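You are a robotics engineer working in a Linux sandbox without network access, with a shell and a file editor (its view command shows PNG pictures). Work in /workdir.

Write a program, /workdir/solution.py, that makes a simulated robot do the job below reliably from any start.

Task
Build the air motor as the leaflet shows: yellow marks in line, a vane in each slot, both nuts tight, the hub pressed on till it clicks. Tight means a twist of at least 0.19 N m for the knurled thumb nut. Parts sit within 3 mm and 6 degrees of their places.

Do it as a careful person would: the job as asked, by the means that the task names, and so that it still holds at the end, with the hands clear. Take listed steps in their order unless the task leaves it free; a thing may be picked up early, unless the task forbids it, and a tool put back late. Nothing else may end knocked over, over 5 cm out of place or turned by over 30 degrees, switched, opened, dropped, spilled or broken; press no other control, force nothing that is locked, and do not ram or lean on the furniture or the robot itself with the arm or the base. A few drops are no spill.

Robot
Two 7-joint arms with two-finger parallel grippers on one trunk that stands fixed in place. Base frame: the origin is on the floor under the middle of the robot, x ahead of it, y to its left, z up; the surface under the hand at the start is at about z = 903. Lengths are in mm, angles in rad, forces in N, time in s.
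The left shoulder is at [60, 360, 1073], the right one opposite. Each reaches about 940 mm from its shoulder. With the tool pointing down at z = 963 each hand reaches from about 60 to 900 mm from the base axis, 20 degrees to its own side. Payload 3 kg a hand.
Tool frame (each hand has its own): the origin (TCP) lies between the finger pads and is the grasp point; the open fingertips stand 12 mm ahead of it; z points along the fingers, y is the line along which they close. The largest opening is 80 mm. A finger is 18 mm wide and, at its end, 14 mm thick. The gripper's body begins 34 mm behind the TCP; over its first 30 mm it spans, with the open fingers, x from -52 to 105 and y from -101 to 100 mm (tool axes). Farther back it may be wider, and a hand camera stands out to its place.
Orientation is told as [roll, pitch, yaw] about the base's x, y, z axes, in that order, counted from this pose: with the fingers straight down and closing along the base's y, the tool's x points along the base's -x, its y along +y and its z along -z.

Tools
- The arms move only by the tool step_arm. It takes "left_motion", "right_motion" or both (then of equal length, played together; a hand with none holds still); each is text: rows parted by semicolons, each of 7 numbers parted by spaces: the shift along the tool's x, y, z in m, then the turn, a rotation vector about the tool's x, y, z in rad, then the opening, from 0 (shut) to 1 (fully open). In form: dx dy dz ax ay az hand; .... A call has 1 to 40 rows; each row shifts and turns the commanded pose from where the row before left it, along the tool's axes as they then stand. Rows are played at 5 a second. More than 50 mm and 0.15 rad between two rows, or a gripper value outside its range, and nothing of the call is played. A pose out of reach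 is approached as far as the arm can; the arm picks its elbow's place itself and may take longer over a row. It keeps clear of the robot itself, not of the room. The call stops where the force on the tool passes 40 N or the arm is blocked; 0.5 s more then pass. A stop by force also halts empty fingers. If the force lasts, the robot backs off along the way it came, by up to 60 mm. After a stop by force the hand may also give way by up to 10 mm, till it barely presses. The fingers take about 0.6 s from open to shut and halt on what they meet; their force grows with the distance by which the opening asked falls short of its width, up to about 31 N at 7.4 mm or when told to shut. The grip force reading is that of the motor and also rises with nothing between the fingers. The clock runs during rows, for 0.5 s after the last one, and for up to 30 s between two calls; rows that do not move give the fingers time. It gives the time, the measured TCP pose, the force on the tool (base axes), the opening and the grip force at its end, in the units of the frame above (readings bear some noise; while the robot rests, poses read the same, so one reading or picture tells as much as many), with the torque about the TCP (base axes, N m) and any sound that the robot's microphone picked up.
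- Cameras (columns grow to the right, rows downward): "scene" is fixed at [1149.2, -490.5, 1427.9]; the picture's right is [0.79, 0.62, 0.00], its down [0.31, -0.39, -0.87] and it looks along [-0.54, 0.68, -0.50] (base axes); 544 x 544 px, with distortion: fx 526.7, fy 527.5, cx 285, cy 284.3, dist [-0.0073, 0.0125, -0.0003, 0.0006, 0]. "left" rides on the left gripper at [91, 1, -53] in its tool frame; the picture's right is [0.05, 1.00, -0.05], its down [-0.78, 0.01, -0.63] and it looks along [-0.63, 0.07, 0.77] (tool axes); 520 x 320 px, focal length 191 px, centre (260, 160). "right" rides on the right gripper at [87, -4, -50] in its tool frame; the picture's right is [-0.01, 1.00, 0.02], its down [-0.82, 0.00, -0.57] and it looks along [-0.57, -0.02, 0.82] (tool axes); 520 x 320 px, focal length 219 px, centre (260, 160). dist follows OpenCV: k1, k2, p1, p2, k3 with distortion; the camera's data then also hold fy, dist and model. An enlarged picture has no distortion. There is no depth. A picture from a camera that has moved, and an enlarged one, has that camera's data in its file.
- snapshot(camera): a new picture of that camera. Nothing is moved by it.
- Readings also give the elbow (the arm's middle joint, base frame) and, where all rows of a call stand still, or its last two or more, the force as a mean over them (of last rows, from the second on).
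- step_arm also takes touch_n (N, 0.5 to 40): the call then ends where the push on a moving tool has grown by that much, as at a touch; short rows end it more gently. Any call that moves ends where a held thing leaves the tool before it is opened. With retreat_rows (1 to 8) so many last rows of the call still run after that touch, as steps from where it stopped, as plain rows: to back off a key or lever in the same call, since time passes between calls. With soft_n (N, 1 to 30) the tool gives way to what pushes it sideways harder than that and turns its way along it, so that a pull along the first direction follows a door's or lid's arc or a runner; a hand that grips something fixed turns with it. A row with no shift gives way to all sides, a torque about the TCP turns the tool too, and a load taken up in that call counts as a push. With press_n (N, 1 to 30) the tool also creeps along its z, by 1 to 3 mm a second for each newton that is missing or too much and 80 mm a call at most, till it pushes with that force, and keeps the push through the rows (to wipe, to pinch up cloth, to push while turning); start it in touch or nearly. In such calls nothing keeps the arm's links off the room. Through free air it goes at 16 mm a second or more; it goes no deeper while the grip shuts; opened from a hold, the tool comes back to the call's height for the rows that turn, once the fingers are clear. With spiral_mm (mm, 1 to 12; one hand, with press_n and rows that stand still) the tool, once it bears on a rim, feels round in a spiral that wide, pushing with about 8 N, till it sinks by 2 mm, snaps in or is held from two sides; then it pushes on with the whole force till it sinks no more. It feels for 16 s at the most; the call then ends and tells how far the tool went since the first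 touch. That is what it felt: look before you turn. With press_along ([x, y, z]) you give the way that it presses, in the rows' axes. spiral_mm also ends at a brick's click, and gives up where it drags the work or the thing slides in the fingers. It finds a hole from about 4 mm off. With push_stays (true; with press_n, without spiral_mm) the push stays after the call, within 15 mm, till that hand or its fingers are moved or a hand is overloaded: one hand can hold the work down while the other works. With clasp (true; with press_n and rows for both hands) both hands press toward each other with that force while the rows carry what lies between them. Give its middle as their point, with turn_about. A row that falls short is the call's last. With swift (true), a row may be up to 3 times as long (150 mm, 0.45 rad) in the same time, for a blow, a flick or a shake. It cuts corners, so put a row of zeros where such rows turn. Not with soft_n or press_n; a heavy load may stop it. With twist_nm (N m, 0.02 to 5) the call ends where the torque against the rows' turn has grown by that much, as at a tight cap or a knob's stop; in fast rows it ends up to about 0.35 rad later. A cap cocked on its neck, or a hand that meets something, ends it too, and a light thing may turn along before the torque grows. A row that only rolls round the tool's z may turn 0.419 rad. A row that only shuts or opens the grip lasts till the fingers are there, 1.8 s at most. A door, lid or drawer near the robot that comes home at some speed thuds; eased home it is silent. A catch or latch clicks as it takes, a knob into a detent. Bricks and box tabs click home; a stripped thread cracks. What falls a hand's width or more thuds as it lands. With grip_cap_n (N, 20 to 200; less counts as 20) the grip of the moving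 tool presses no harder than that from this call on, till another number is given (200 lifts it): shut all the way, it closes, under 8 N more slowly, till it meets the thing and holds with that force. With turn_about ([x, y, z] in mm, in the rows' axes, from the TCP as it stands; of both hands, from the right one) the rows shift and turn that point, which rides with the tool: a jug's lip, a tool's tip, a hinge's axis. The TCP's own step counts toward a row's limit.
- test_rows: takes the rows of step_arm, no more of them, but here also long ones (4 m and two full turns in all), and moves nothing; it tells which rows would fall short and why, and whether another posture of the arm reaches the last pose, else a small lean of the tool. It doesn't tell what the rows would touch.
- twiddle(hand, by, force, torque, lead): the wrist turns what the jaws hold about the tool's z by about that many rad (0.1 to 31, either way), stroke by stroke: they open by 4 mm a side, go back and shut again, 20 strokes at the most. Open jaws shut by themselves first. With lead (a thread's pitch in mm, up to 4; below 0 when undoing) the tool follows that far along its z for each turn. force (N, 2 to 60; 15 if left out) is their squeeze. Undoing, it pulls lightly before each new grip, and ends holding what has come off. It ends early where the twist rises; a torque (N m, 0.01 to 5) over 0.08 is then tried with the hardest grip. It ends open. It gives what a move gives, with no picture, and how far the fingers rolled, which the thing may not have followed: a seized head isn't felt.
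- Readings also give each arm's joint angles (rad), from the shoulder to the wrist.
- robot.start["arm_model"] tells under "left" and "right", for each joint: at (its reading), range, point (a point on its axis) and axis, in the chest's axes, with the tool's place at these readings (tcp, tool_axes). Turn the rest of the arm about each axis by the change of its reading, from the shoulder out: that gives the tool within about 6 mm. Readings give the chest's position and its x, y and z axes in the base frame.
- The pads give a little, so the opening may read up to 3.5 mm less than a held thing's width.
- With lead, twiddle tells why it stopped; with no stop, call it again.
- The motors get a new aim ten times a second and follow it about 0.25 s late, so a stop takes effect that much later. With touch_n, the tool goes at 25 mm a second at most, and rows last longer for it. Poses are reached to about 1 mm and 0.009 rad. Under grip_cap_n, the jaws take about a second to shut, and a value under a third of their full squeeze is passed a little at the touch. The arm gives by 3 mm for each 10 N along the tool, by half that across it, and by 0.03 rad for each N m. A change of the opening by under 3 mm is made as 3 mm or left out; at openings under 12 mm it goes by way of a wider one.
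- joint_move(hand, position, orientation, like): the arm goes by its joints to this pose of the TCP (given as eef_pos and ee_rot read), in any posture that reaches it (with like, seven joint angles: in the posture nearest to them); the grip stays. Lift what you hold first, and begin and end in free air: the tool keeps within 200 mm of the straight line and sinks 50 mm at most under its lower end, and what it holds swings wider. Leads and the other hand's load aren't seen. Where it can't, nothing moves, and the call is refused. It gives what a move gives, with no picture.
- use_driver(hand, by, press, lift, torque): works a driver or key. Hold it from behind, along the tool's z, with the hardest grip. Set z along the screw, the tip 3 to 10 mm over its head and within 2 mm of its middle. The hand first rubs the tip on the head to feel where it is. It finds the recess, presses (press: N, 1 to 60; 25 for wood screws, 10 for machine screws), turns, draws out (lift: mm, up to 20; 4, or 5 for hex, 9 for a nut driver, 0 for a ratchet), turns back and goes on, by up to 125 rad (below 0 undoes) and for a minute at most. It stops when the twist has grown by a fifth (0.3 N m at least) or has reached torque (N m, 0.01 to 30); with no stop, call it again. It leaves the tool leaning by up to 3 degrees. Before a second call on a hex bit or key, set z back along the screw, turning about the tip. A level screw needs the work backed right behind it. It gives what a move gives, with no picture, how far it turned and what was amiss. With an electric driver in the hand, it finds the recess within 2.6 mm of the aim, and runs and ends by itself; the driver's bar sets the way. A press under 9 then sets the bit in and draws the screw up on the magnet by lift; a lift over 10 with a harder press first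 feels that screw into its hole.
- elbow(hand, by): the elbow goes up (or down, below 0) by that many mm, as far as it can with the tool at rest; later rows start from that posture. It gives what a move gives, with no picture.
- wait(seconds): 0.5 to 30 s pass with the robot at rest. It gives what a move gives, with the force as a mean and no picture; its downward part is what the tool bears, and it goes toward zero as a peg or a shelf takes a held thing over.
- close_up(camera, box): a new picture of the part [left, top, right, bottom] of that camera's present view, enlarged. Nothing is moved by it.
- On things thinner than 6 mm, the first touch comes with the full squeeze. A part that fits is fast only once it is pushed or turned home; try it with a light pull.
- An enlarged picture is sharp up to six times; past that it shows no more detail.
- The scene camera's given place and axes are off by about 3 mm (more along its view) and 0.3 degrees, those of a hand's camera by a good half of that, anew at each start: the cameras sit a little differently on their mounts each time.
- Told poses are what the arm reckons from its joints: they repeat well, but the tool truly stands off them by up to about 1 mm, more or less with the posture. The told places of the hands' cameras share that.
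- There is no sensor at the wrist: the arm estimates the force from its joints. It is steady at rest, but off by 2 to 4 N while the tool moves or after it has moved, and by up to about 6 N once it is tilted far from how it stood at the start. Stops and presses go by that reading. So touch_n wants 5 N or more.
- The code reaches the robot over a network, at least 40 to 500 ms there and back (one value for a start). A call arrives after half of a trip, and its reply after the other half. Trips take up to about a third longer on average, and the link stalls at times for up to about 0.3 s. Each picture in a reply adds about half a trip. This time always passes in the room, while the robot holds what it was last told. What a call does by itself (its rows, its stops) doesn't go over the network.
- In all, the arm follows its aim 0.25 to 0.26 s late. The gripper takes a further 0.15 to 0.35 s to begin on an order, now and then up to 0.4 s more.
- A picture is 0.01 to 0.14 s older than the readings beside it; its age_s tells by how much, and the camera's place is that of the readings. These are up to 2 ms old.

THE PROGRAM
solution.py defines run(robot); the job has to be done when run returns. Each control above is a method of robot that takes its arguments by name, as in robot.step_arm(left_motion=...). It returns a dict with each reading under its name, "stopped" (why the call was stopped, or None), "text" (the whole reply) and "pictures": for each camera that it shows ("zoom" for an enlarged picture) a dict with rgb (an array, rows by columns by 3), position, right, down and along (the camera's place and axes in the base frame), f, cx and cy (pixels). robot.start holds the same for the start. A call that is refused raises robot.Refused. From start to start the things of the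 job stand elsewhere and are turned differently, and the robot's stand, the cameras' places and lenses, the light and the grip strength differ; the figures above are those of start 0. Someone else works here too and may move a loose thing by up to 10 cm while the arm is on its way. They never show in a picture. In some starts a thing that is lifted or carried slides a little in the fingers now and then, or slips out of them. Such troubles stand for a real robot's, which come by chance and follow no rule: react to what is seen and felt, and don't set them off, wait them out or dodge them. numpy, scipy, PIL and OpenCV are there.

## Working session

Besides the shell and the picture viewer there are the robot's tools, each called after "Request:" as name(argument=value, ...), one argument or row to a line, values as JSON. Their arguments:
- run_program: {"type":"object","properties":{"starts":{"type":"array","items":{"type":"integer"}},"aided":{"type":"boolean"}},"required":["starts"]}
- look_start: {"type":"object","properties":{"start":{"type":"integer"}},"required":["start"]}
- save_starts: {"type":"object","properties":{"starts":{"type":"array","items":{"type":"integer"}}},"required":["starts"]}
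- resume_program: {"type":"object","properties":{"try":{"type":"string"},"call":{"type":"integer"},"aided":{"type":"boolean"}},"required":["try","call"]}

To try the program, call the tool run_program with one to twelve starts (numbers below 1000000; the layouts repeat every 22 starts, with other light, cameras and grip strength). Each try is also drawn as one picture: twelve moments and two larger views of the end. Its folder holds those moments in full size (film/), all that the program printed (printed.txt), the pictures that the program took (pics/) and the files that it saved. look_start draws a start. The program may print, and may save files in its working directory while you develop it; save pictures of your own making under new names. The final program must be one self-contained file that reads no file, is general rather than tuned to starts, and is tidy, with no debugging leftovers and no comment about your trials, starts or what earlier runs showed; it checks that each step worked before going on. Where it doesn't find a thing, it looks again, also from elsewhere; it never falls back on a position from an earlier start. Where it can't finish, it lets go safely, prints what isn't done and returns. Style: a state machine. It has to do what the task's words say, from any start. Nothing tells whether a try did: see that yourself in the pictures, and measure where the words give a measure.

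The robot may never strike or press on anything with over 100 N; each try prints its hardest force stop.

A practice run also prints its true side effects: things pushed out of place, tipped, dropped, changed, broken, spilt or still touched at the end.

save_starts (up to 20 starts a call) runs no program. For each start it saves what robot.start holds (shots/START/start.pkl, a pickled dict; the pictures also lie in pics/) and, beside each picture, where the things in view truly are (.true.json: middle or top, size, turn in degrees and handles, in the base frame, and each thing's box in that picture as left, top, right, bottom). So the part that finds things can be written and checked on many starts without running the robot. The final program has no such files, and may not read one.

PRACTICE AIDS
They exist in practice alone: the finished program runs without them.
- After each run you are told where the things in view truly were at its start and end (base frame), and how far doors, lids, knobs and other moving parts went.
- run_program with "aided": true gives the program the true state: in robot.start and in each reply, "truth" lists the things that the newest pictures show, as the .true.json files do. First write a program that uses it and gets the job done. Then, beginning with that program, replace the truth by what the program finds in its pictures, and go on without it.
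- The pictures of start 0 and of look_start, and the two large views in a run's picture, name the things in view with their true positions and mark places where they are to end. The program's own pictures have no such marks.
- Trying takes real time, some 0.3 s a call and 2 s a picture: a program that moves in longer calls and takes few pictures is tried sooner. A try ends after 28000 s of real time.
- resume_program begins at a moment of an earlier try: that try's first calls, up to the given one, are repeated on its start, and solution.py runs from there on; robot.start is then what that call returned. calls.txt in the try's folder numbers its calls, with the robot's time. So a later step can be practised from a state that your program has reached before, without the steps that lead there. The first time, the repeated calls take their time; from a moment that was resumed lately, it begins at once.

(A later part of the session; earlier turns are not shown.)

Request:
run_program(
  starts=[2246,2247,2248,2249,2251,2254,2255,2257,2258,2260,2263,2264],
  aided=true,
)

```text
start 2246: the program ran to its end; ended at 984 s after 495 calls; force stops 0; side effects: none; picture: runs/029_start2246/film.png
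truly, at the start (base frame, mm): ball bearing middle [610.0, 107.0, 927.0], turned -90.0 degrees; ball bearing middle [610.0, 172.0, 927.0], turned -90.0 degrees; slotted rotor middle [866.0, -65.0, 924.0], turned 88.0 degrees; red motor cylinder middle [797.0, 180.0, 936.0], turned 12.0 degrees; rotor vane middle [596.0, 42.0, 935.0], turned 103.0 degrees; rotor vane middle [601.0, 0.0, 935.0], turned 100.0 degrees; rotor vane middle [624.0, -18.0, 935.0], turned 90.0 degrees; rotor vane middle [601.0, -85.0, 935.0], turned 85.0 degrees; motor end plate middle [738.0, -199.0, 930.0], turned -90.0 degrees; knurled thumb nut middle [590.0, -157.0, 924.0], turned -6.0 degrees; knurled thumb nut middle [673.0, -293.0, 913.0], turned -118.0 degrees; orange drive hub middle [590.0, -264.0, 927.0], turned -6.0 degrees; motor leaflet middle [675.0, 490.0, 1038.0], turned -88.0 degrees; air motor base middle [714.0, -15.0, 963.0], turned -90.0 degrees; motor kit board middle [686.0, -15.0, 916.0], turned -90.0 degrees; vice jaw middle [552.0, -456.0, 974.0], slid to 0.0 (shut 0.0, open 80.0)
truly, at the end (base frame, mm): ball bearing middle [610.0, 172.0, 927.0], turned -90.0 degrees; slotted rotor middle [714.0, -16.0, 977.0], turned 41.0 degrees; red motor cylinder middle [714.0, -16.0, 966.0], turned -90.0 degrees; rotor vane middle [596.0, 42.0, 935.0], turned 103.0 degrees; rotor vane middle [601.0, 0.0, 935.0], turned 100.0 degrees; rotor vane middle [624.0, -19.0, 935.0], turned 90.0 degrees; rotor vane middle [601.0, -85.0, 935.0], turned 85.0 degrees; motor end plate middle [738.0, -199.0, 930.0], turned -90.0 degrees; knurled thumb nut middle [590.0, -157.0, 924.0], turned -6.0 degrees; knurled thumb nut middle [673.0, -293.0, 913.0], turned -118.0 degrees;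 orange drive hub middle [590.0, -262.0, 927.0], turned 80.0 degrees; vice screw bar middle [477.0, -456.0, 951.0], turned to 0.0 degrees (shut 0.0, open 200.0); vice jaw middle [552.0, -456.0, 974.0], slid to 0.0 (shut 0.0, open 80.0); motor leaflet middle [675.0, 490.0, 1038.0], turned -88.0 degrees
truly, parts that move: vice jaw slides from 0 (shut) to 80 (open) mm: 0 at the start, 0 to 0 on the way, 0 at the end; vice screw bar turns from 0 (shut) to 200 (open) degrees: 0 at the start, 0 to 0 on the way, 0 at the end
todo 10 calls 495 cpu 532 MB 375

start 2247: the program ran to its end; ended at 1671 s after 661 calls; force stops 1, the hardest at 74 N; side effects: none; picture: runs/029_start2247/film.png
truly, at the start (base frame, mm): ball bearing middle [662.0, 247.0, 919.0], turned -78.0 degrees; ball bearing middle [648.0, 312.0, 919.0], turned -78.0 degrees; slotted rotor middle [702.0, 354.0, 946.0], turned -46.0 degrees; red motor cylinder middle [811.0, 350.0, 928.0], turned -166.0 degrees; rotor vane middle [664.0, 208.0, 927.0], turned 119.0 degrees; rotor vane middle [675.0, 169.0, 927.0], turned 102.0 degrees; rotor vane middle [705.0, 106.0, 927.0], turned 95.0 degrees; rotor vane middle [683.0, 67.0, 927.0], turned 86.0 degrees; motor end plate middle [852.0, -40.0, 922.0], turned 101.0 degrees; knurled thumb nut middle [666.0, 118.0, 916.0], turned -50.0 degrees; knurled thumb nut middle [749.0, -102.0, 916.0], turned 71.0 degrees; orange drive hub middle [895.0, 15.0, 919.0], turned -22.0 degrees; motor leaflet middle [644.0, 621.0, 1030.0], turned -79.0 degrees; vice screw bar middle [642.0, -331.0, 943.0], turned to 0.0 degrees (shut 0.0, open 200.0); pipe plug middle [846.0, 451.0, 903.0], turned -42.0 degrees; motor kit board middle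 [760.0, 142.0, 908.0], turned -78.0 degrees
truly, at the end (base frame, mm): ball bearing middle [788.0, 147.0, 935.0], turned -147.0 degrees; ball bearing middle [788.0, 147.0, 985.0], turned -85.0 degrees; slotted rotor middle [788.0, 147.0, 969.0], turned 15.0 degrees; red motor cylinder middle [788.0, 147.0, 958.0], turned -79.0 degrees; rotor vane middle [803.0, 151.0, 957.0], turned -164.0 degrees; rotor vane middle [775.0, 144.0, 957.0], turned 15.0 degrees; rotor vane middle [784.0, 160.0, 957.0], turned -75.0 degrees; rotor vane middle [792.0, 132.0, 957.0], turned 105.0 degrees; motor end plate middle [788.0, 147.0, 983.0], turned 101.0 degrees; knurled thumb nut middle [781.0, 184.0, 996.0], turned -93.0 degrees; knurled thumb nut middle [795.0, 110.0, 996.0], turned 42.0 degrees; orange drive hub middle [788.0, 147.0, 1007.0], turned -169.0 degrees; motor leaflet middle [644.0, 621.0, 1030.0], turned -79.0 degrees; vice screw bar middle [642.0, -331.0, 943.0], turned to 0.0 degrees (shut 0.0, open 200.0)
truly, parts that move: vice screw bar turns from 0 (shut) to 200 (open) degrees: 0 at the start, 0 to 0 on the way, 0 at the end; vice jaw slides from 0 (shut) to 80 (open) mm: 0 at the start, 0 to 0 on the way, 0 at the end
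todo 0 calls 661 cpu 201 MB 614

start 2248: the program ran to its end; ended at 1754 s after 643 calls; force stops 0; side effects: none; picture: runs/029_start2248/film.png
truly, at the start (base frame, mm): ball bearing middle [666.0, 119.0, 915.0], turned 119.0 degrees; ball bearing middle [667.0, 187.0, 915.0], turned -91.0 degrees; slotted rotor middle [646.0, -193.0, 943.0], turned 76.0 degrees; red motor cylinder middle [806.0, 173.0, 924.0], turned 163.0 degrees; rotor vane middle [671.0, 34.0, 923.0], turned 89.0 degrees; rotor vane middle [648.0, 5.0, 923.0], turned 92.0 degrees; rotor vane middle [648.0, -26.0, 923.0], turned 96.0 degrees; rotor vane middle [676.0, -94.0, 923.0], turned 93.0 degrees; motor end plate middle [804.0, -179.0, 917.0], turned 69.0 degrees; knurled thumb nut middle [663.0, -271.0, 912.0], turned -10.0 degrees; knurled thumb nut middle [603.0, -105.0, 903.0], turned 84.0 degrees; orange drive hub middle [786.0, -270.0, 915.0], turned 41.0 degrees; vice screw bar middle [529.0, -447.0, 938.0], turned to 0.0 degrees (shut 0.0, open 200.0); vice jaw middle [604.0, -448.0, 961.0], slid to 0.0 (shut 0.0, open 80.0); motor leaflet middle [742.0, 509.0, 1025.0], turned -94.0 degrees; motor kit board middle [743.0, -10.0, 904.0], turned -91.0 degrees
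truly, at the end (base frame, mm): ball bearing middle [772.0, -9.0, 984.0], turned -102.0 degrees; red motor cylinder middle [772.0, -10.0, 955.0], turned -91.0 degrees; motor end plate middle [772.0, -9.0, 981.0], turned 89.0 degrees; knurled thumb nut middle [772.0, -48.0, 995.0], turned -105.0 degrees; knurled thumb nut middle [773.0, 30.0, 995.0], turned 39.0 degrees; orange drive hub middle [772.0, -9.0, 1007.0], turned -71.0 degrees; vice screw bar middle [529.0, -447.0, 938.0], turned to 0.0 degrees (shut 0.0, open 200.0); vice jaw middle [604.0, -448.0, 961.0], slid to 0.0 (shut 0.0, open 80.0)
truly, parts that move: vice screw bar turns from 0 (shut) to 200 (open) degrees: 0 at the start, 0 to 0 on the way, 0 at the end; vice jaw slides from 0 (shut) to 80 (open) mm: 0 at the start, 0 to 0 on the way, 0 at the end
todo 0 calls 643 cpu 252 MB 616

start 2249: the program ran to its end; ended at 1006 s after 403 calls; force stops 1, the hardest at 41 N; side effects: tube was pushed out of place; picture: runs/029_start2249/film.png
truly, at the start (base frame, mm): ball bearing middle [675.0, -146.0, 920.0], turned -101.0 degrees; ball bearing middle [688.0, -80.0, 920.0], turned -101.0 degrees; slotted rotor middle [594.0, -405.0, 947.0], turned -32.0 degrees; red motor cylinder middle [901.0, -58.0, 925.0], turned -81.0 degrees; rotor vane middle [647.0, -200.0, 928.0], turned 91.0 degrees; rotor vane middle [636.0, -241.0, 928.0], turned 83.0 degrees; rotor vane middle [634.0, -314.0, 928.0], turned 74.0 degrees; rotor vane middle [651.0, -329.0, 928.0], turned 88.0 degrees; motor end plate middle [751.0, -481.0, 920.0], turned 19.0 degrees; knurled thumb nut middle [595.0, -485.0, 917.0], turned -149.0 degrees; knurled thumb nut middle [710.0, -563.0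, 908.0], turned -153.0 degrees; orange drive hub middle [576.0, -308.0, 909.0], turned 176.0 degrees; vice screw bar middle [436.0, -674.0, 944.0], turned to 0.0 degrees (shut 0.0, open 200.0); vice jaw middle [509.0, -688.0, 967.0], slid to 0.0 (shut 0.0, open 80.0)
truly, at the end (base frame, mm): ball bearing middle [755.0, -288.0, 936.0], turned -93.0 degrees; ball bearing middle [688.0, -80.0, 920.0], turned -101.0 degrees; slotted rotor middle [755.0, -288.0, 971.0], turned 80.0 degrees; red motor cylinder middle [755.0, -288.0, 959.0], turned 79.0 degrees; rotor vane middle [742.0, -285.0, 959.0], turned 172.0 degrees; rotor vane middle [757.0, -274.0, 959.0], turned 82.0 degrees; rotor vane middle [752.0, -303.0, 959.0], turned -97.0 degrees; rotor vane middle [770.0, -290.0, 959.0], turned -10.0 degrees; motor end plate middle [751.0, -481.0, 920.0], turned 19.0 degrees; knurled thumb nut middle [596.0, -485.0, 917.0], turned -149.0 degrees; knurled thumb nut middle [710.0, -563.0, 908.0], turned -153.0 degrees; orange drive hub middle [576.0, -308.0, 909.0], turned 176.0 degrees; vice screw bar middle [436.0, -674.0, 944.0], turned to 0.0 degrees (shut 0.0, open 200.0); vice jaw middle [509.0, -688.0, 967.0], slid to 0.0 (shut 0.0, open 80.0)
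truly, parts that move: vice screw bar turns from 0 (shut) to 200 (open) degrees: 0 at the start, 0 to 0 on the way, 0 at the end; vice jaw slides from 0 (shut) to 80 (open) mm: 0 at the start, 0 to 0 on the way, 0 at the end
todo 5 calls 403 cpu 267 MB 265

start 2251: the program ran to its end; ended at 1363 s after 584 calls; force stops 1, the hardest at 41 N; side effects: none; picture: runs/029_start2251/film.png
truly, at the start (base frame, mm): ball bearing middle [657.0, -56.0, 916.0], turned -93.0 degrees; ball bearing middle [661.0, 11.0, 916.0], turned -93.0 degrees; slotted rotor middle [767.0, -48.0, 943.0], turned 76.0 degrees; red motor cylinder middle [813.0, 64.0, 924.0], turned -5.0 degrees; rotor vane middle [645.0, -103.0, 924.0], turned 71.0 degrees; rotor vane middle [631.0, -146.0, 924.0], turned 68.0 degrees; rotor vane middle [636.0, -193.0, 924.0], turned 73.0 degrees; rotor vane middle [625.0, -263.0, 924.0], turned 89.0 degrees; motor end plate middle [783.0, -362.0, 919.0], turned -108.0 degrees; knurled thumb nut middle [841.0, -435.0, 902.0], turned 15.0 degrees; knurled thumb nut middle [855.0, -216.0, 905.0], turned 89.0 degrees; orange drive hub middle [619.0, -430.0, 916.0], turned 108.0 degrees; vice screw bar middle [491.0, -611.0, 940.0], turned to 0.0 degrees (shut 0.0, open 200.0); vice jaw middle [566.0, -615.0, 963.0], slid to 0.0 (shut 0.0, open 80.0); motor leaflet middle [725.0, 332.0, 1027.0], turned -92.0 degrees; air motor base middle [755.0, -185.0, 952.0], turned -93.0 degrees
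truly, at the end (base frame, mm): ball bearing middle [756.0, -185.0, 982.0], turned -117.0 degrees; slotted rotor middle [756.0, -186.0, 966.0], turned -179.0 degrees; red motor cylinder middle [756.0, -185.0, 955.0], turned -93.0 degrees; rotor vane middle [771.0, -185.0, 954.0], turned 0.0 degrees; motor end plate middle [756.0, -185.0, 980.0], turned -93.0 degrees; knurled thumb nut middle [758.0, -147.0, 994.0], turned -23.0 degrees; knurled thumb nut middle [754.0, -223.0, 994.0], turned -86.0 degrees; orange drive hub middle [756.0, -186.0, 1005.0], turned -144.0 degrees; vice screw bar middle [491.0, -611.0, 940.0], turned to 0.0 degrees (shut 0.0, open 200.0); vice jaw middle [566.0, -615.0, 963.0], slid to 0.0 (shut 0.0, open 80.0)
truly, parts that move: vice screw bar turns from 0 (shut) to 200 (open) degrees: 0 at the start, 0 to 0 on the way, 0 at the end; vice jaw slides from 0 (shut) to 80 (open) mm: 0 at the start, 0 to 0 on the way, 0 at the end
todo 0 calls 584 cpu 219 MB 616

start 2254: the program ran to its end; ended at 1770 s after 798 calls; force stops 0; side effects: the hand isn't clear of wv plate; picture: runs/029_start2254/film.png
truly, at the start (base frame, mm): ball bearing middle [608.0, 8.0, 914.0], turned -89.0 degrees; ball bearing middle [606.0, 76.0, 914.0], turned -168.0 degrees; slotted rotor middle [611.0, 143.0, 941.0], turned 73.0 degrees; red motor cylinder middle [733.0, 110.0, 922.0], turned -86.0 degrees; rotor vane middle [585.0, -55.0, 922.0], turned 83.0 degrees; rotor vane middle [600.0, -76.0, 922.0], turned -92.0 degrees; rotor vane middle [585.0, -145.0, 922.0], turned 81.0 degrees; rotor vane middle [599.0, -195.0, 922.0], turned 88.0 degrees; motor end plate middle [745.0, -301.0, 917.0], turned -61.0 degrees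; knurled thumb nut middle [651.0, -258.0, 911.0], turned -156.0 degrees; knurled thumb nut middle [719.0, -364.0, 911.0], turned -13.0 degrees; orange drive hub middle [843.0, -265.0, 902.0], turned -118.0 degrees; vice jaw middle [564.0, -558.0, 960.0], slid to 0.0 (shut 0.0, open 80.0); motor leaflet middle [643.0, 421.0, 1024.0], turned -90.0 degrees; vice screw bar middle [489.0, -560.0, 938.0], turned to 0.0 degrees (shut 0.0, open 200.0); air motor base middle [717.0, -114.0, 951.0], turned -89.0 degrees
truly, at the end (base frame, mm): ball bearing middle [718.0, -114.0, 930.0], turned -85.0 degrees; ball bearing middle [718.0, -114.0, 981.0], turned 160.0 degrees; slotted rotor middle [718.0, -114.0, 965.0], turned -89.0 degrees; red motor cylinder middle [718.0, -114.0, 953.0], turned -90.0 degrees; rotor vane middle [732.0, -114.0, 953.0], turned 3.0 degrees; rotor vane middle [718.0, -127.0, 953.0], turned -90.0 degrees; rotor vane middle [704.0, -115.0, 953.0], turned 180.0 degrees; rotor vane middle [717.0, -98.0, 953.0], turned -90.0 degrees; motor end plate middle [718.0, -114.0, 978.0], turned -90.0 degrees; knurled thumb nut middle [718.0, -153.0, 992.0], turned 8.0 degrees; knurled thumb nut middle [717.0, -76.0, 992.0], turned 171.0 degrees; orange drive hub middle [843.0, -265.0, 902.0], turned -118.0 degrees; air motor base middle [718.0, -114.0, 951.0], turned -89.0 degrees; motor kit board middle [688.0, -115.0, 903.0], turned -89.0 degrees; short air tube middle [912.0, -95.0, 897.0], turned 85.0 degrees; pipe plug middle [841.0, 110.0, 897.0], turned -21.0 degrees
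truly, parts that move: vice jaw slides from 0 (shut) to 80 (open) mm: 0 at the start, 0 to 0 on the way, 0 at the end; vice screw bar turns from 0 (shut) to 200 (open) degrees: 0 at the start, 0 to 0 on the way, 0 at the end

              ~~~~~~~~~~~~~~~~~~~^^^^^^^^^^^^^^^^^^^^^^^^^^^^^^^^^^^^^^^^^^^^^^^^^^^^^^
  File "solution.py", line 2021, in call
    if s.n>MAXCALLS or time.time()-T0>MAXWALL: raise RuntimeError('guard')
                                               ^^^^^^^^^^^^^^^^^^^^^^^^^^^
RuntimeError: guard

todo 2 calls 799 cpu 175 MB 326

start 2255: the program ran to its end; ended at 1770 s after 641 calls; force stops 0; side effects: none; picture: runs/029_start2255/film.png
truly, at the start (base frame, mm): ball bearing middle [591.0, 196.0, 924.0], turned -86.0 degrees; ball bearing middle [586.0, 265.0, 924.0], turned 100.0 degrees; slotted rotor middle [559.0, 114.0, 952.0], turned 139.0 degrees; red motor cylinder middle [670.0, 303.0, 933.0], turned 10.0 degrees; rotor vane middle [577.0, 157.0, 932.0], turned 94.0 degrees; rotor vane middle [609.0, 81.0, 932.0], turned 84.0 degrees; rotor vane middle [593.0, 29.0, 932.0], turned 80.0 degrees; rotor vane middle [612.0, -19.0, 932.0], turned 105.0 degrees; motor end plate middle [747.0, -114.0, 927.0], turned -86.0 degrees; knurled thumb nut middle [553.0, -139.0, 912.0], turned 101.0 degrees; knurled thumb nut middle [688.0, -148.0, 921.0], turned -79.0 degrees; orange drive hub middle [608.0, -200.0, 924.0], turned 2.0 degrees; vice jaw middle [576.0, -375.0, 970.0], slid to 0.0 (shut 0.0, open 80.0); vice screw bar middle [501.0, -380.0, 947.0], turned to 0.0 degrees (shut 0.0, open 200.0); air motor base middle [709.0, 76.0, 962.0], turned -86.0 degrees; motor kit board middle [679.0, 74.0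, 912.0], turned -86.0 degrees
truly, at the end (base frame, mm): ball bearing middle [709.0, 75.0, 993.0], turned 114.0 degrees; slotted rotor middle [709.0, 75.0, 976.0], turned 94.0 degrees; red motor cylinder middle [709.0, 74.0, 964.0], turned -86.0 degrees; rotor vane middle [724.0, 76.0, 964.0], turned -176.0 degrees; motor end plate middle [709.0, 74.0, 990.0], turned -86.0 degrees; knurled thumb nut middle [706.0, 114.0, 1005.0], turned 148.0 degrees; knurled thumb nut middle [712.0, 35.0, 1005.0], turned 117.0 degrees; orange drive hub middle [709.0, 75.0, 1016.0], turned -166.0 degrees; vice screw bar middle [501.0, -380.0, 947.0], turned to 0.0 degrees (shut 0.0, open 200.0); vice jaw middle [576.0, -375.0, 970.0], slid to 0.0 (shut 0.0, open 80.0); motor leaflet middle [629.0, 609.0, 1034.0], turned -86.0 degrees
truly, parts that move: vice jaw slides from 0 (shut) to 80 (open) mm: 0 at the start, 0 to 0 on the way, 0 at the end; vice screw bar turns from 0 (shut) to 200 (open) degrees: 0 at the start, 0 to 0 on the way, 0 at the end
todo 0 calls 641 cpu 262 MB 616

start 2257: the program ran to its end; ended at 1079 s after 427 calls; force stops 1, the hardest at 69 N; side effects: none; picture: runs/029_start2257/film.png
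truly, at the start (base frame, mm): ball bearing middle [677.0, 143.0, 916.0], turned -81.0 degrees; ball bearing middle [667.0, 209.0, 916.0], turned -132.0 degrees; slotted rotor middle [843.0, 251.0, 943.0], turned -60.0 degrees; red motor cylinder middle [722.0, 275.0, 925.0], turned -161.0 degrees; rotor vane middle [698.0, 98.0, 924.0], turned 87.0 degrees; rotor vane middle [678.0, 36.0, 924.0], turned 111.0 degrees; rotor vane middle [710.0, 14.0, 924.0], turned 89.0 degrees; rotor vane middle [712.0, -20.0, 924.0], turned 89.0 degrees; motor end plate middle [855.0, -145.0, 919.0], turned 106.0 degrees; knurled thumb nut middle [803.0, 170.0, 913.0], turned -5.0 degrees; knurled thumb nut middle [732.0, -217.0, 913.0], turned -104.0 degrees; orange drive hub middle [652.0, -101.0, 905.0], turned -169.0 degrees; vice screw bar middle [629.0, -433.0, 940.0], turned to 0.0 degrees (shut 0.0, open 200.0); vice jaw middle [703.0, -421.0, 963.0], slid to 0.0 (shut 0.0, open 80.0); motor leaflet middle [682.0, 577.0, 1027.0], turned -78.0 degrees; motor kit board middle [770.0, 34.0, 905.0], turned -81.0 degrees
truly, at the end (base frame, mm): ball bearing middle [799.0, 37.0, 998.0], turned 6.0 degrees; slotted rotor middle [799.0, 38.0, 966.0], turned 32.0 degrees; red motor cylinder middle [798.0, 38.0, 955.0], turned -81.0 degrees; motor end plate middle [799.0, 37.0, 980.0], turned 99.0 degrees; knurled thumb nut middle [803.0, 169.0, 913.0], turned -5.0 degrees; knurled thumb nut middle [733.0, -218.0, 913.0], turned -104.0 degrees; orange drive hub middle [652.0, -101.0, 905.0], turned -169.0 degrees; vice screw bar middle [629.0, -433.0, 940.0], turned to 0.0 degrees (shut 0.0, open 200.0); motor leaflet middle [682.0, 577.0, 1027.0], turned -78.0 degrees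; vice jaw middle [703.0, -421.0, 963.0], slid to 0.0 (shut 0.0, open 80.0)
truly, parts that move: vice screw bar turns from 0 (shut) to 200 (open) degrees: 0 at the start, 0 to 0 on the way, 0 at the end; vice jaw slides from 0 (shut) to 80 (open) mm: 0 at the start, 0 to 0 on the way, 0 at the end
todo 4 calls 427 cpu 250 MB 270

start 2258: the program ran to its end; ended at 1764 s after 800 calls; force stops 1, the hardest at 41 N; side effects: wv coupling is still touched; picture: runs/029_start2258/film.png
truly, at the start (base frame, mm): ball bearing middle [560.0, 206.0, 926.0], turned -81.0 degrees; ball bearing middle [549.0, 272.0, 926.0], turned -81.0 degrees; slotted rotor middle [512.0, 319.0, 954.0], turned -19.0 degrees; red motor cylinder middle [678.0, 352.0, 935.0], turned -122.0 degrees; rotor vane middle [560.0, 143.0, 935.0], turned 95.0 degrees; rotor vane middle [585.0, 121.0, 935.0], turned 109.0 degrees; rotor vane middle [556.0, 61.0, 935.0], turned 90.0 degrees; rotor vane middle [572.0, 16.0, 935.0], turned 108.0 degrees; motor end plate middle [746.0, -66.0, 930.0], turned 85.0 degrees; knurled thumb nut middle [541.0, -52.0, 915.0], turned -78.0 degrees; knurled thumb nut middle [522.0, 137.0, 914.0], turned 173.0 degrees; orange drive hub middle [613.0, -134.0, 926.0], turned 38.0 degrees; vice jaw middle [592.0, -360.0, 973.0], slid to 0.0 (shut 0.0, open 80.0); vice screw bar middle [518.0, -372.0, 950.0], turned to 0.0 degrees (shut 0.0, open 200.0); pipe plug middle [766.0, 359.0, 910.0], turned -67.0 degrees; pipe plug middle [776.0, 403.0, 910.0], turned -83.0 degrees
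truly, at the end (base frame, mm): ball bearing middle [685.0, 102.0, 943.0], turned -112.0 degrees; ball bearing middle [685.0, 102.0, 993.0], turned -93.0 degrees; slotted rotor middle [685.0, 102.0, 977.0], turned -172.0 degrees; red motor cylinder middle [684.0, 102.0, 965.0], turned -81.0 degrees; rotor vane middle [671.0, 100.0, 965.0], turned 6.0 degrees; rotor vane middle [687.0, 88.0, 965.0], turned -85.0 degrees; rotor vane middle [683.0, 117.0, 965.0], turned -85.0 degrees; rotor vane middle [699.0, 104.0, 965.0], turned -172.0 degrees; motor end plate middle [685.0, 102.0, 991.0], turned 99.0 degrees; knurled thumb nut middle [690.0, 64.0, 1005.0], turned -5.0 degrees; knurled thumb nut middle [679.0, 139.0, 1005.0], turned -144.0 degrees; orange drive hub middle [635.0, 276.0, 964.0], turned 116.0 degrees; pipe plug middle [766.0, 359.0, 910.0], turned -67.0 degrees; air motor base middle [685.0, 102.0, 963.0], turned -81.0 degrees; motor kit board middle [656.0, 97.0, 915.0], turned -81.0 degrees; pipe plug middle [776.0, 403.0, 910.0], turned -83.0 degrees
truly, parts that move: vice jaw slides from 0 (shut) to 80 (open) mm: 0 at the start, 0 to 0 on the way, 0 at the end; vice screw bar turns from 0 (shut) to 200 (open) degrees: 0 at the start, 0 to 0 on the way, 0 at the end
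ctures"]["zoom"])
                        ~~~~~~~~~~~~~~~~~~~^^^^^^^^^^^^^^^^^^^^^^^^^^^
  File "solution.py", line 2021, in call
    if s.n>MAXCALLS or time.time()-T0>MAXWALL: raise RuntimeError('guard')
                                               ^^^^^^^^^^^^^^^^^^^^^^^^^^^
RuntimeError: guard

todo 1 calls 801 cpu 198 MB 615

start 2260: the program ran to its end; ended at 1614 s after 686 calls; force stops 0; side effects: none; picture: runs/029_start2260/film.png
truly, at the start (base frame, mm): ball bearing middle [683.0, -26.0, 930.0], turned -27.0 degrees; ball bearing middle [687.0, 41.0, 930.0], turned -93.0 degrees; slotted rotor middle [938.0, 21.0, 927.0], turned -94.0 degrees; red motor cylinder middle [790.0, 57.0, 939.0], turned -118.0 degrees; rotor vane middle [652.0, -84.0, 938.0], turned 98.0 degrees; rotor vane middle [669.0, -114.0, 938.0], turned 90.0 degrees; rotor vane middle [661.0, -158.0, 938.0], turned 70.0 degrees; rotor vane middle [654.0, -222.0, 938.0], turned 73.0 degrees; motor end plate middle [797.0, -368.0, 932.0], turned 93.0 degrees; knurled thumb nut middle [805.0, -264.0, 927.0], turned -75.0 degrees; knurled thumb nut middle [763.0, -440.0, 916.0], turned -102.0 degrees; orange drive hub middle [913.0, -161.0, 918.0], turned -130.0 degrees; motor kit board middle [753.0, -156.0, 919.0], turned -93.0 degrees; motor leaflet middle [762.0, 397.0, 1040.0], turned -92.0 degrees; air motor base middle [782.0, -157.0, 967.0], turned -93.0 degrees; vice jaw middle [592.0, -587.0, 977.0], slid to 0.0 (shut 0.0, open 80.0)
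truly, at the end (base frame, mm): ball bearing middle [783.0, -157.0, 946.0], turned -22.0 degrees; ball bearing middle [784.0, -157.0, 997.0], turned -113.0 degrees; slotted rotor middle [784.0, -157.0, 981.0], turned 177.0 degrees; red motor cylinder middle [783.0, -157.0, 969.0], turned -94.0 degrees; rotor vane middle [798.0, -158.0, 969.0], turned -3.0 degrees; rotor vane middle [770.0, -156.0, 969.0], turned 175.0 degrees; rotor vane middle [783.0, -171.0, 969.0], turned -94.0 degrees; rotor vane middle [784.0, -142.0, 969.0], turned 85.0 degrees; motor end plate middle [783.0, -157.0, 995.0], turned 86.0 degrees; knurled thumb nut middle [780.0, -195.0, 1009.0], turned 153.0 degrees; knurled thumb nut middle [786.0, -118.0, 1009.0], turned -113.0 degrees; orange drive hub middle [784.0, -157.0, 1020.0], turned 66.0 degrees; vice screw bar middle [517.0, -583.0, 954.0], turned to 0.0 degrees (shut 0.0, open 200.0); vice jaw middle [592.0, -587.0, 977.0], slid to 0.0 (shut 0.0, open 80.0)
truly, parts that move: vice jaw slides from 0 (shut) to 80 (open) mm: 0 at the start, 0 to 0 on the way, 0 at the end; vice screw bar turns from 0 (shut) to 200 (open) degrees: 0 at the start, 0 to 0 on the way, 0 at the end
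todo 0 calls 686 cpu 202 MB 616

start 2263: the program ran to its end; ended at 1486 s after 607 calls; force stops 1, the hardest at 42 N; side effects: none; picture: runs/029_start2263/film.png
truly, at the start (base frame, mm): ball bearing middle [604.0, 227.0, 925.0], turned -30.0 degrees; ball bearing middle [591.0, 294.0, 925.0], turned -79.0 degrees; slotted rotor middle [741.0, 258.0, 952.0], turned -33.0 degrees; red motor cylinder middle [760.0, 353.0, 933.0], turned -107.0 degrees; rotor vane middle [602.0, 150.0, 933.0], turned 97.0 degrees; rotor vane middle [626.0, 142.0, 933.0], turned 90.0 degrees; rotor vane middle [614.0, 78.0, 933.0], turned 105.0 degrees; rotor vane middle [623.0, 21.0, 933.0], turned 92.0 degrees; motor end plate middle [800.0, -57.0, 928.0], turned 141.0 degrees; knurled thumb nut middle [711.0, -9.0, 922.0], turned -138.0 degrees; knurled thumb nut middle [826.0, -132.0, 922.0], turned 42.0 degrees; orange drive hub middle [820.0, 91.0, 925.0], turned -155.0 degrees; motor leaflet middle [602.0, 648.0, 1035.0], turned -79.0 degrees; vice screw bar middle [579.0, -355.0, 948.0], turned to 0.0 degrees (shut 0.0, open 200.0); vice jaw middle [653.0, -341.0, 971.0], slid to 0.0 (shut 0.0, open 80.0); air motor base middle [733.0, 122.0, 962.0], turned -79.0 degrees
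truly, at the end (base frame, mm): ball bearing middle [734.0, 122.0, 993.0], turned -60.0 degrees; slotted rotor middle [734.0, 122.0, 976.0], turned 10.0 degrees; red motor cylinder middle [734.0, 122.0, 965.0], turned -79.0 degrees; motor end plate middle [734.0, 122.0, 991.0], turned 101.0 degrees; knurled thumb nut middle [741.0, 83.0, 1005.0], turned 111.0 degrees; knurled thumb nut middle [727.0, 160.0, 1005.0], turned -32.0 degrees; orange drive hub middle [734.0, 122.0, 1016.0], turned 149.0 degrees; vice screw bar middle [579.0, -355.0, 948.0], turned to 0.0 degrees (shut 0.0, open 200.0); motor leaflet middle [602.0, 648.0, 1035.0], turned -79.0 degrees; vice jaw middle [653.0, -341.0, 971.0], slid to 0.0 (shut 0.0, open 80.0)
truly, parts that move: vice screw bar turns from 0 (shut) to 200 (open) degrees: 0 at the start, 0 to 0 on the way, 0 at the end; vice jaw slides from 0 (shut) to 80 (open) mm: 0 at the start, 0 to 0 on the way, 0 at the end
todo 0 calls 607 cpu 233 MB 616

start 2264: the program ran to its end; ended at 1609 s after 585 calls; force stops 0; side effects: none; picture: runs/029_start2264/film.png
truly, at the start (base frame, mm): ball bearing middle [634.0, 168.0, 923.0], turned -116.0 degrees; ball bearing middle [627.0, 236.0, 923.0], turned -84.0 degrees; slotted rotor middle [625.0, -30.0, 951.0], turned 123.0 degrees; red motor cylinder middle [794.0, 267.0, 932.0], turned -99.0 degrees; rotor vane middle [656.0, 98.0, 931.0], turned 85.0 degrees; rotor vane middle [628.0, 55.0, 931.0], turned 107.0 degrees; rotor vane middle [659.0, 32.0, 931.0], turned 116.0 degrees; rotor vane middle [646.0, -43.0, 931.0], turned 105.0 degrees; motor end plate middle [799.0, -132.0, 926.0], turned -84.0 degrees; knurled thumb nut middle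 [714.0, -198.0, 920.0], turned 176.0 degrees; knurled thumb nut middle [676.0, -217.0, 920.0], turned 145.0 degrees; orange drive hub middle [685.0, -118.0, 923.0], turned -104.0 degrees; vice jaw middle [639.0, -402.0, 970.0], slid to 0.0 (shut 0.0, open 80.0); vice screw bar middle [565.0, -410.0, 947.0], turned to 0.0 degrees (shut 0.0, open 200.0); motor leaflet middle [639.0, 580.0, 1033.0], turned -86.0 degrees; motor kit board middle [725.0, 50.0, 912.0], turned -84.0 degrees
truly, at the end (base frame, mm): ball bearing middle [755.0, 51.0, 940.0], turned -129.0 degrees; ball bearing middle [755.0, 51.0, 991.0], turned -89.0 degrees; slotted rotor middle [755.0, 51.0, 975.0], turned -174.0 degrees; red motor cylinder middle [755.0, 51.0, 963.0], turned -84.0 degrees; rotor vane middle [741.0, 50.0, 962.0], turned 8.0 degrees; rotor vane middle [757.0, 36.0, 962.0], turned 97.0 degrees; rotor vane middle [754.0, 66.0, 962.0], turned -82.0 degrees; motor end plate middle [755.0, 51.0, 989.0], turned -84.0 degrees; knurled thumb nut middle [751.0, 90.0, 1003.0], turned -144.0 degrees; knurled thumb nut middle [759.0, 13.0, 1003.0], turned -144.0 degrees; orange drive hub middle [755.0, 51.0, 1014.0], turned 155.0 degrees; vice screw bar middle [565.0, -410.0, 947.0], turned to 0.0 degrees (shut 0.0, open 200.0); vice jaw middle [639.0, -402.0, 970.0], slid to 0.0 (shut 0.0, open 80.0); motor leaflet middle [639.0, 580.0, 1033.0], turned -86.0 degrees
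truly, parts that move: vice jaw slides from 0 (shut) to 80 (open) mm: 0 at the start, 0 to 0 on the way, 0 at the end; vice screw bar turns from 0 (shut) to 200 (open) degrees: 0 at the start, 0 to 0 on the way, 0 at the end
todo 0 calls 585 cpu 202 MB 614
```

```bash
cd /workdir && ls && wc -l src/*.py && ls -d */ && ls tries 2>/dev/null | tail -30
```

```text
__pycache__
dev
mk.sh
pics
runs
shots
solution.py
src
start0
tmp
   231 src/a_geometry.py
    86 src/b_parts.py
   176 src/c_vision.py
   129 src/d_bench.py
   201 src/e_arm.py
   339 src/f_plan.py
   318 src/g_find.py
   530 src/h_states.py
  2010 total
__pycache__/
dev/
pics/
runs/
shots/
src/
start0/
tmp/
```

```bash
cd /workdir && cat mk.sh && cat dev/brief.py && cat dev/calls.sh && cat dev/resid.py && ls dev
```

```text
#!/bin/bash
# mk.sh [python lines appended] : dev build with harness.  mk.sh final : clean build
cd /workdir
if [ "$1" = final ]; then cat src/*.py > solution.py; else
(echo 'import os; os.environ["OPENBLAS_NUM_THREADS"]="1"'; cat src/*.py dev/harness.py; echo 'cv2.setNumThreads(1)'; echo "$1") > solution.py; fi
python3 -m py_compile solution.py
import sys,re,glob
for r in sys.argv[1:]:
    r=sorted(glob.glob(f'/workdir/runs/*{r}'))[-1]; print('###',r.split('/')[-1]); step=None; o=[]
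    for l in open(r+'/log.txt'):
        m=re.match(r'== (\w+) \((.*)\) call (\d+)',l)
        if m:
            if m[2]!=step: step=m[2]; o.append(f'\n{step}@{m[3]}:')
            if m[1] in('survey','set_down','turn_rotor','tighten','press','withdraw'): o.append(m[1].upper()[:6]+m[3])
            n=m[3]
        elif m:=re.match(r'  fit(\d+) INSPECT \w+ (\S+)',l): o.append(f'i{m[2][1:]}')
        elif l.startswith('Setback'): o.append(f'[{n} '+l.split(': ',1)[1].strip().replace('the ','')[:34]+']')
        elif m:=re.match(r'CHECK .* sup (\S+) paint (\S+) \[(.*)\]',l): o.append(f'C({m[1][1:]},{m[2]},{float(m[3].split()[2]):.1f})')
        elif 'heard' in l: o.append('!'+re.search(r'heard: (\w+)',l)[1])
        elif 'Error' in l: o.append(l.strip())
    print(' '.join(o).strip())
#!/bin/bash
# calls.sh run from to : log lines between calls
f=$(ls -d /workdir/runs/*$1 | tail -1)/log.txt
awk -v a=$2 -v b=$3 '/^  #/{n=substr($1,2)+0} /^==/{for(i=1;i<NF;i++) if($i=="call") n=$(i+1)+0} n>=a && n<=b' $f | sed -E 's/ T\[[^]]*\]//; s/ q\[[^]]*\]//; s/ +/ /g; s/ step / /; s/\{.touch_n.: /t{/; s/stopped in row/STOP/; s/\((left|right) hand\)//; s/ cpu [0-9]+//' | cut -c1-${4:-170}
import sys,re,glob
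for r in sys.argv[1:]:
    r=sorted(glob.glob(f'/workdir/runs/*{r}'))[-1]; on=False; prev=None; o=[]
    for l in open(r+'/log.txt'):
        if l.startswith('=='):
            if o: print(r[-4:],name,f'g{g}',' '.join(o)); o=[]
            on='tighten' in l; name=l.split('(')[1].split(')')[0]; prev=None
        elif on and (m:=re.match(r'  #(\d+) .* (\d+)r .*T\[(.*?)\] w(\S+) g(\d+)',l)):
            tz=float(m[3].split()[2])
            if int(m[5])>10: prev=(tz,int(m[2])); g=m[5]
            elif prev: o.append(('L' if prev[1]>11 else '')+f'{100*(prev[0]-tz):.0f}'); prev=None
__pycache__
bad.py
brief.py
calls.sh
caltest.py
checktest.py
cktest.py
closetest.py
cmap.py
colours.py
common.py
droptest.py
ed.py
findtest.py
fing.py
harness.py
measure.py
ortho.py
par.sh
plantest.py
resid.py
stock.py
stock2.py
survey_collect.py
why.py
wrist.py
xlib.py
```

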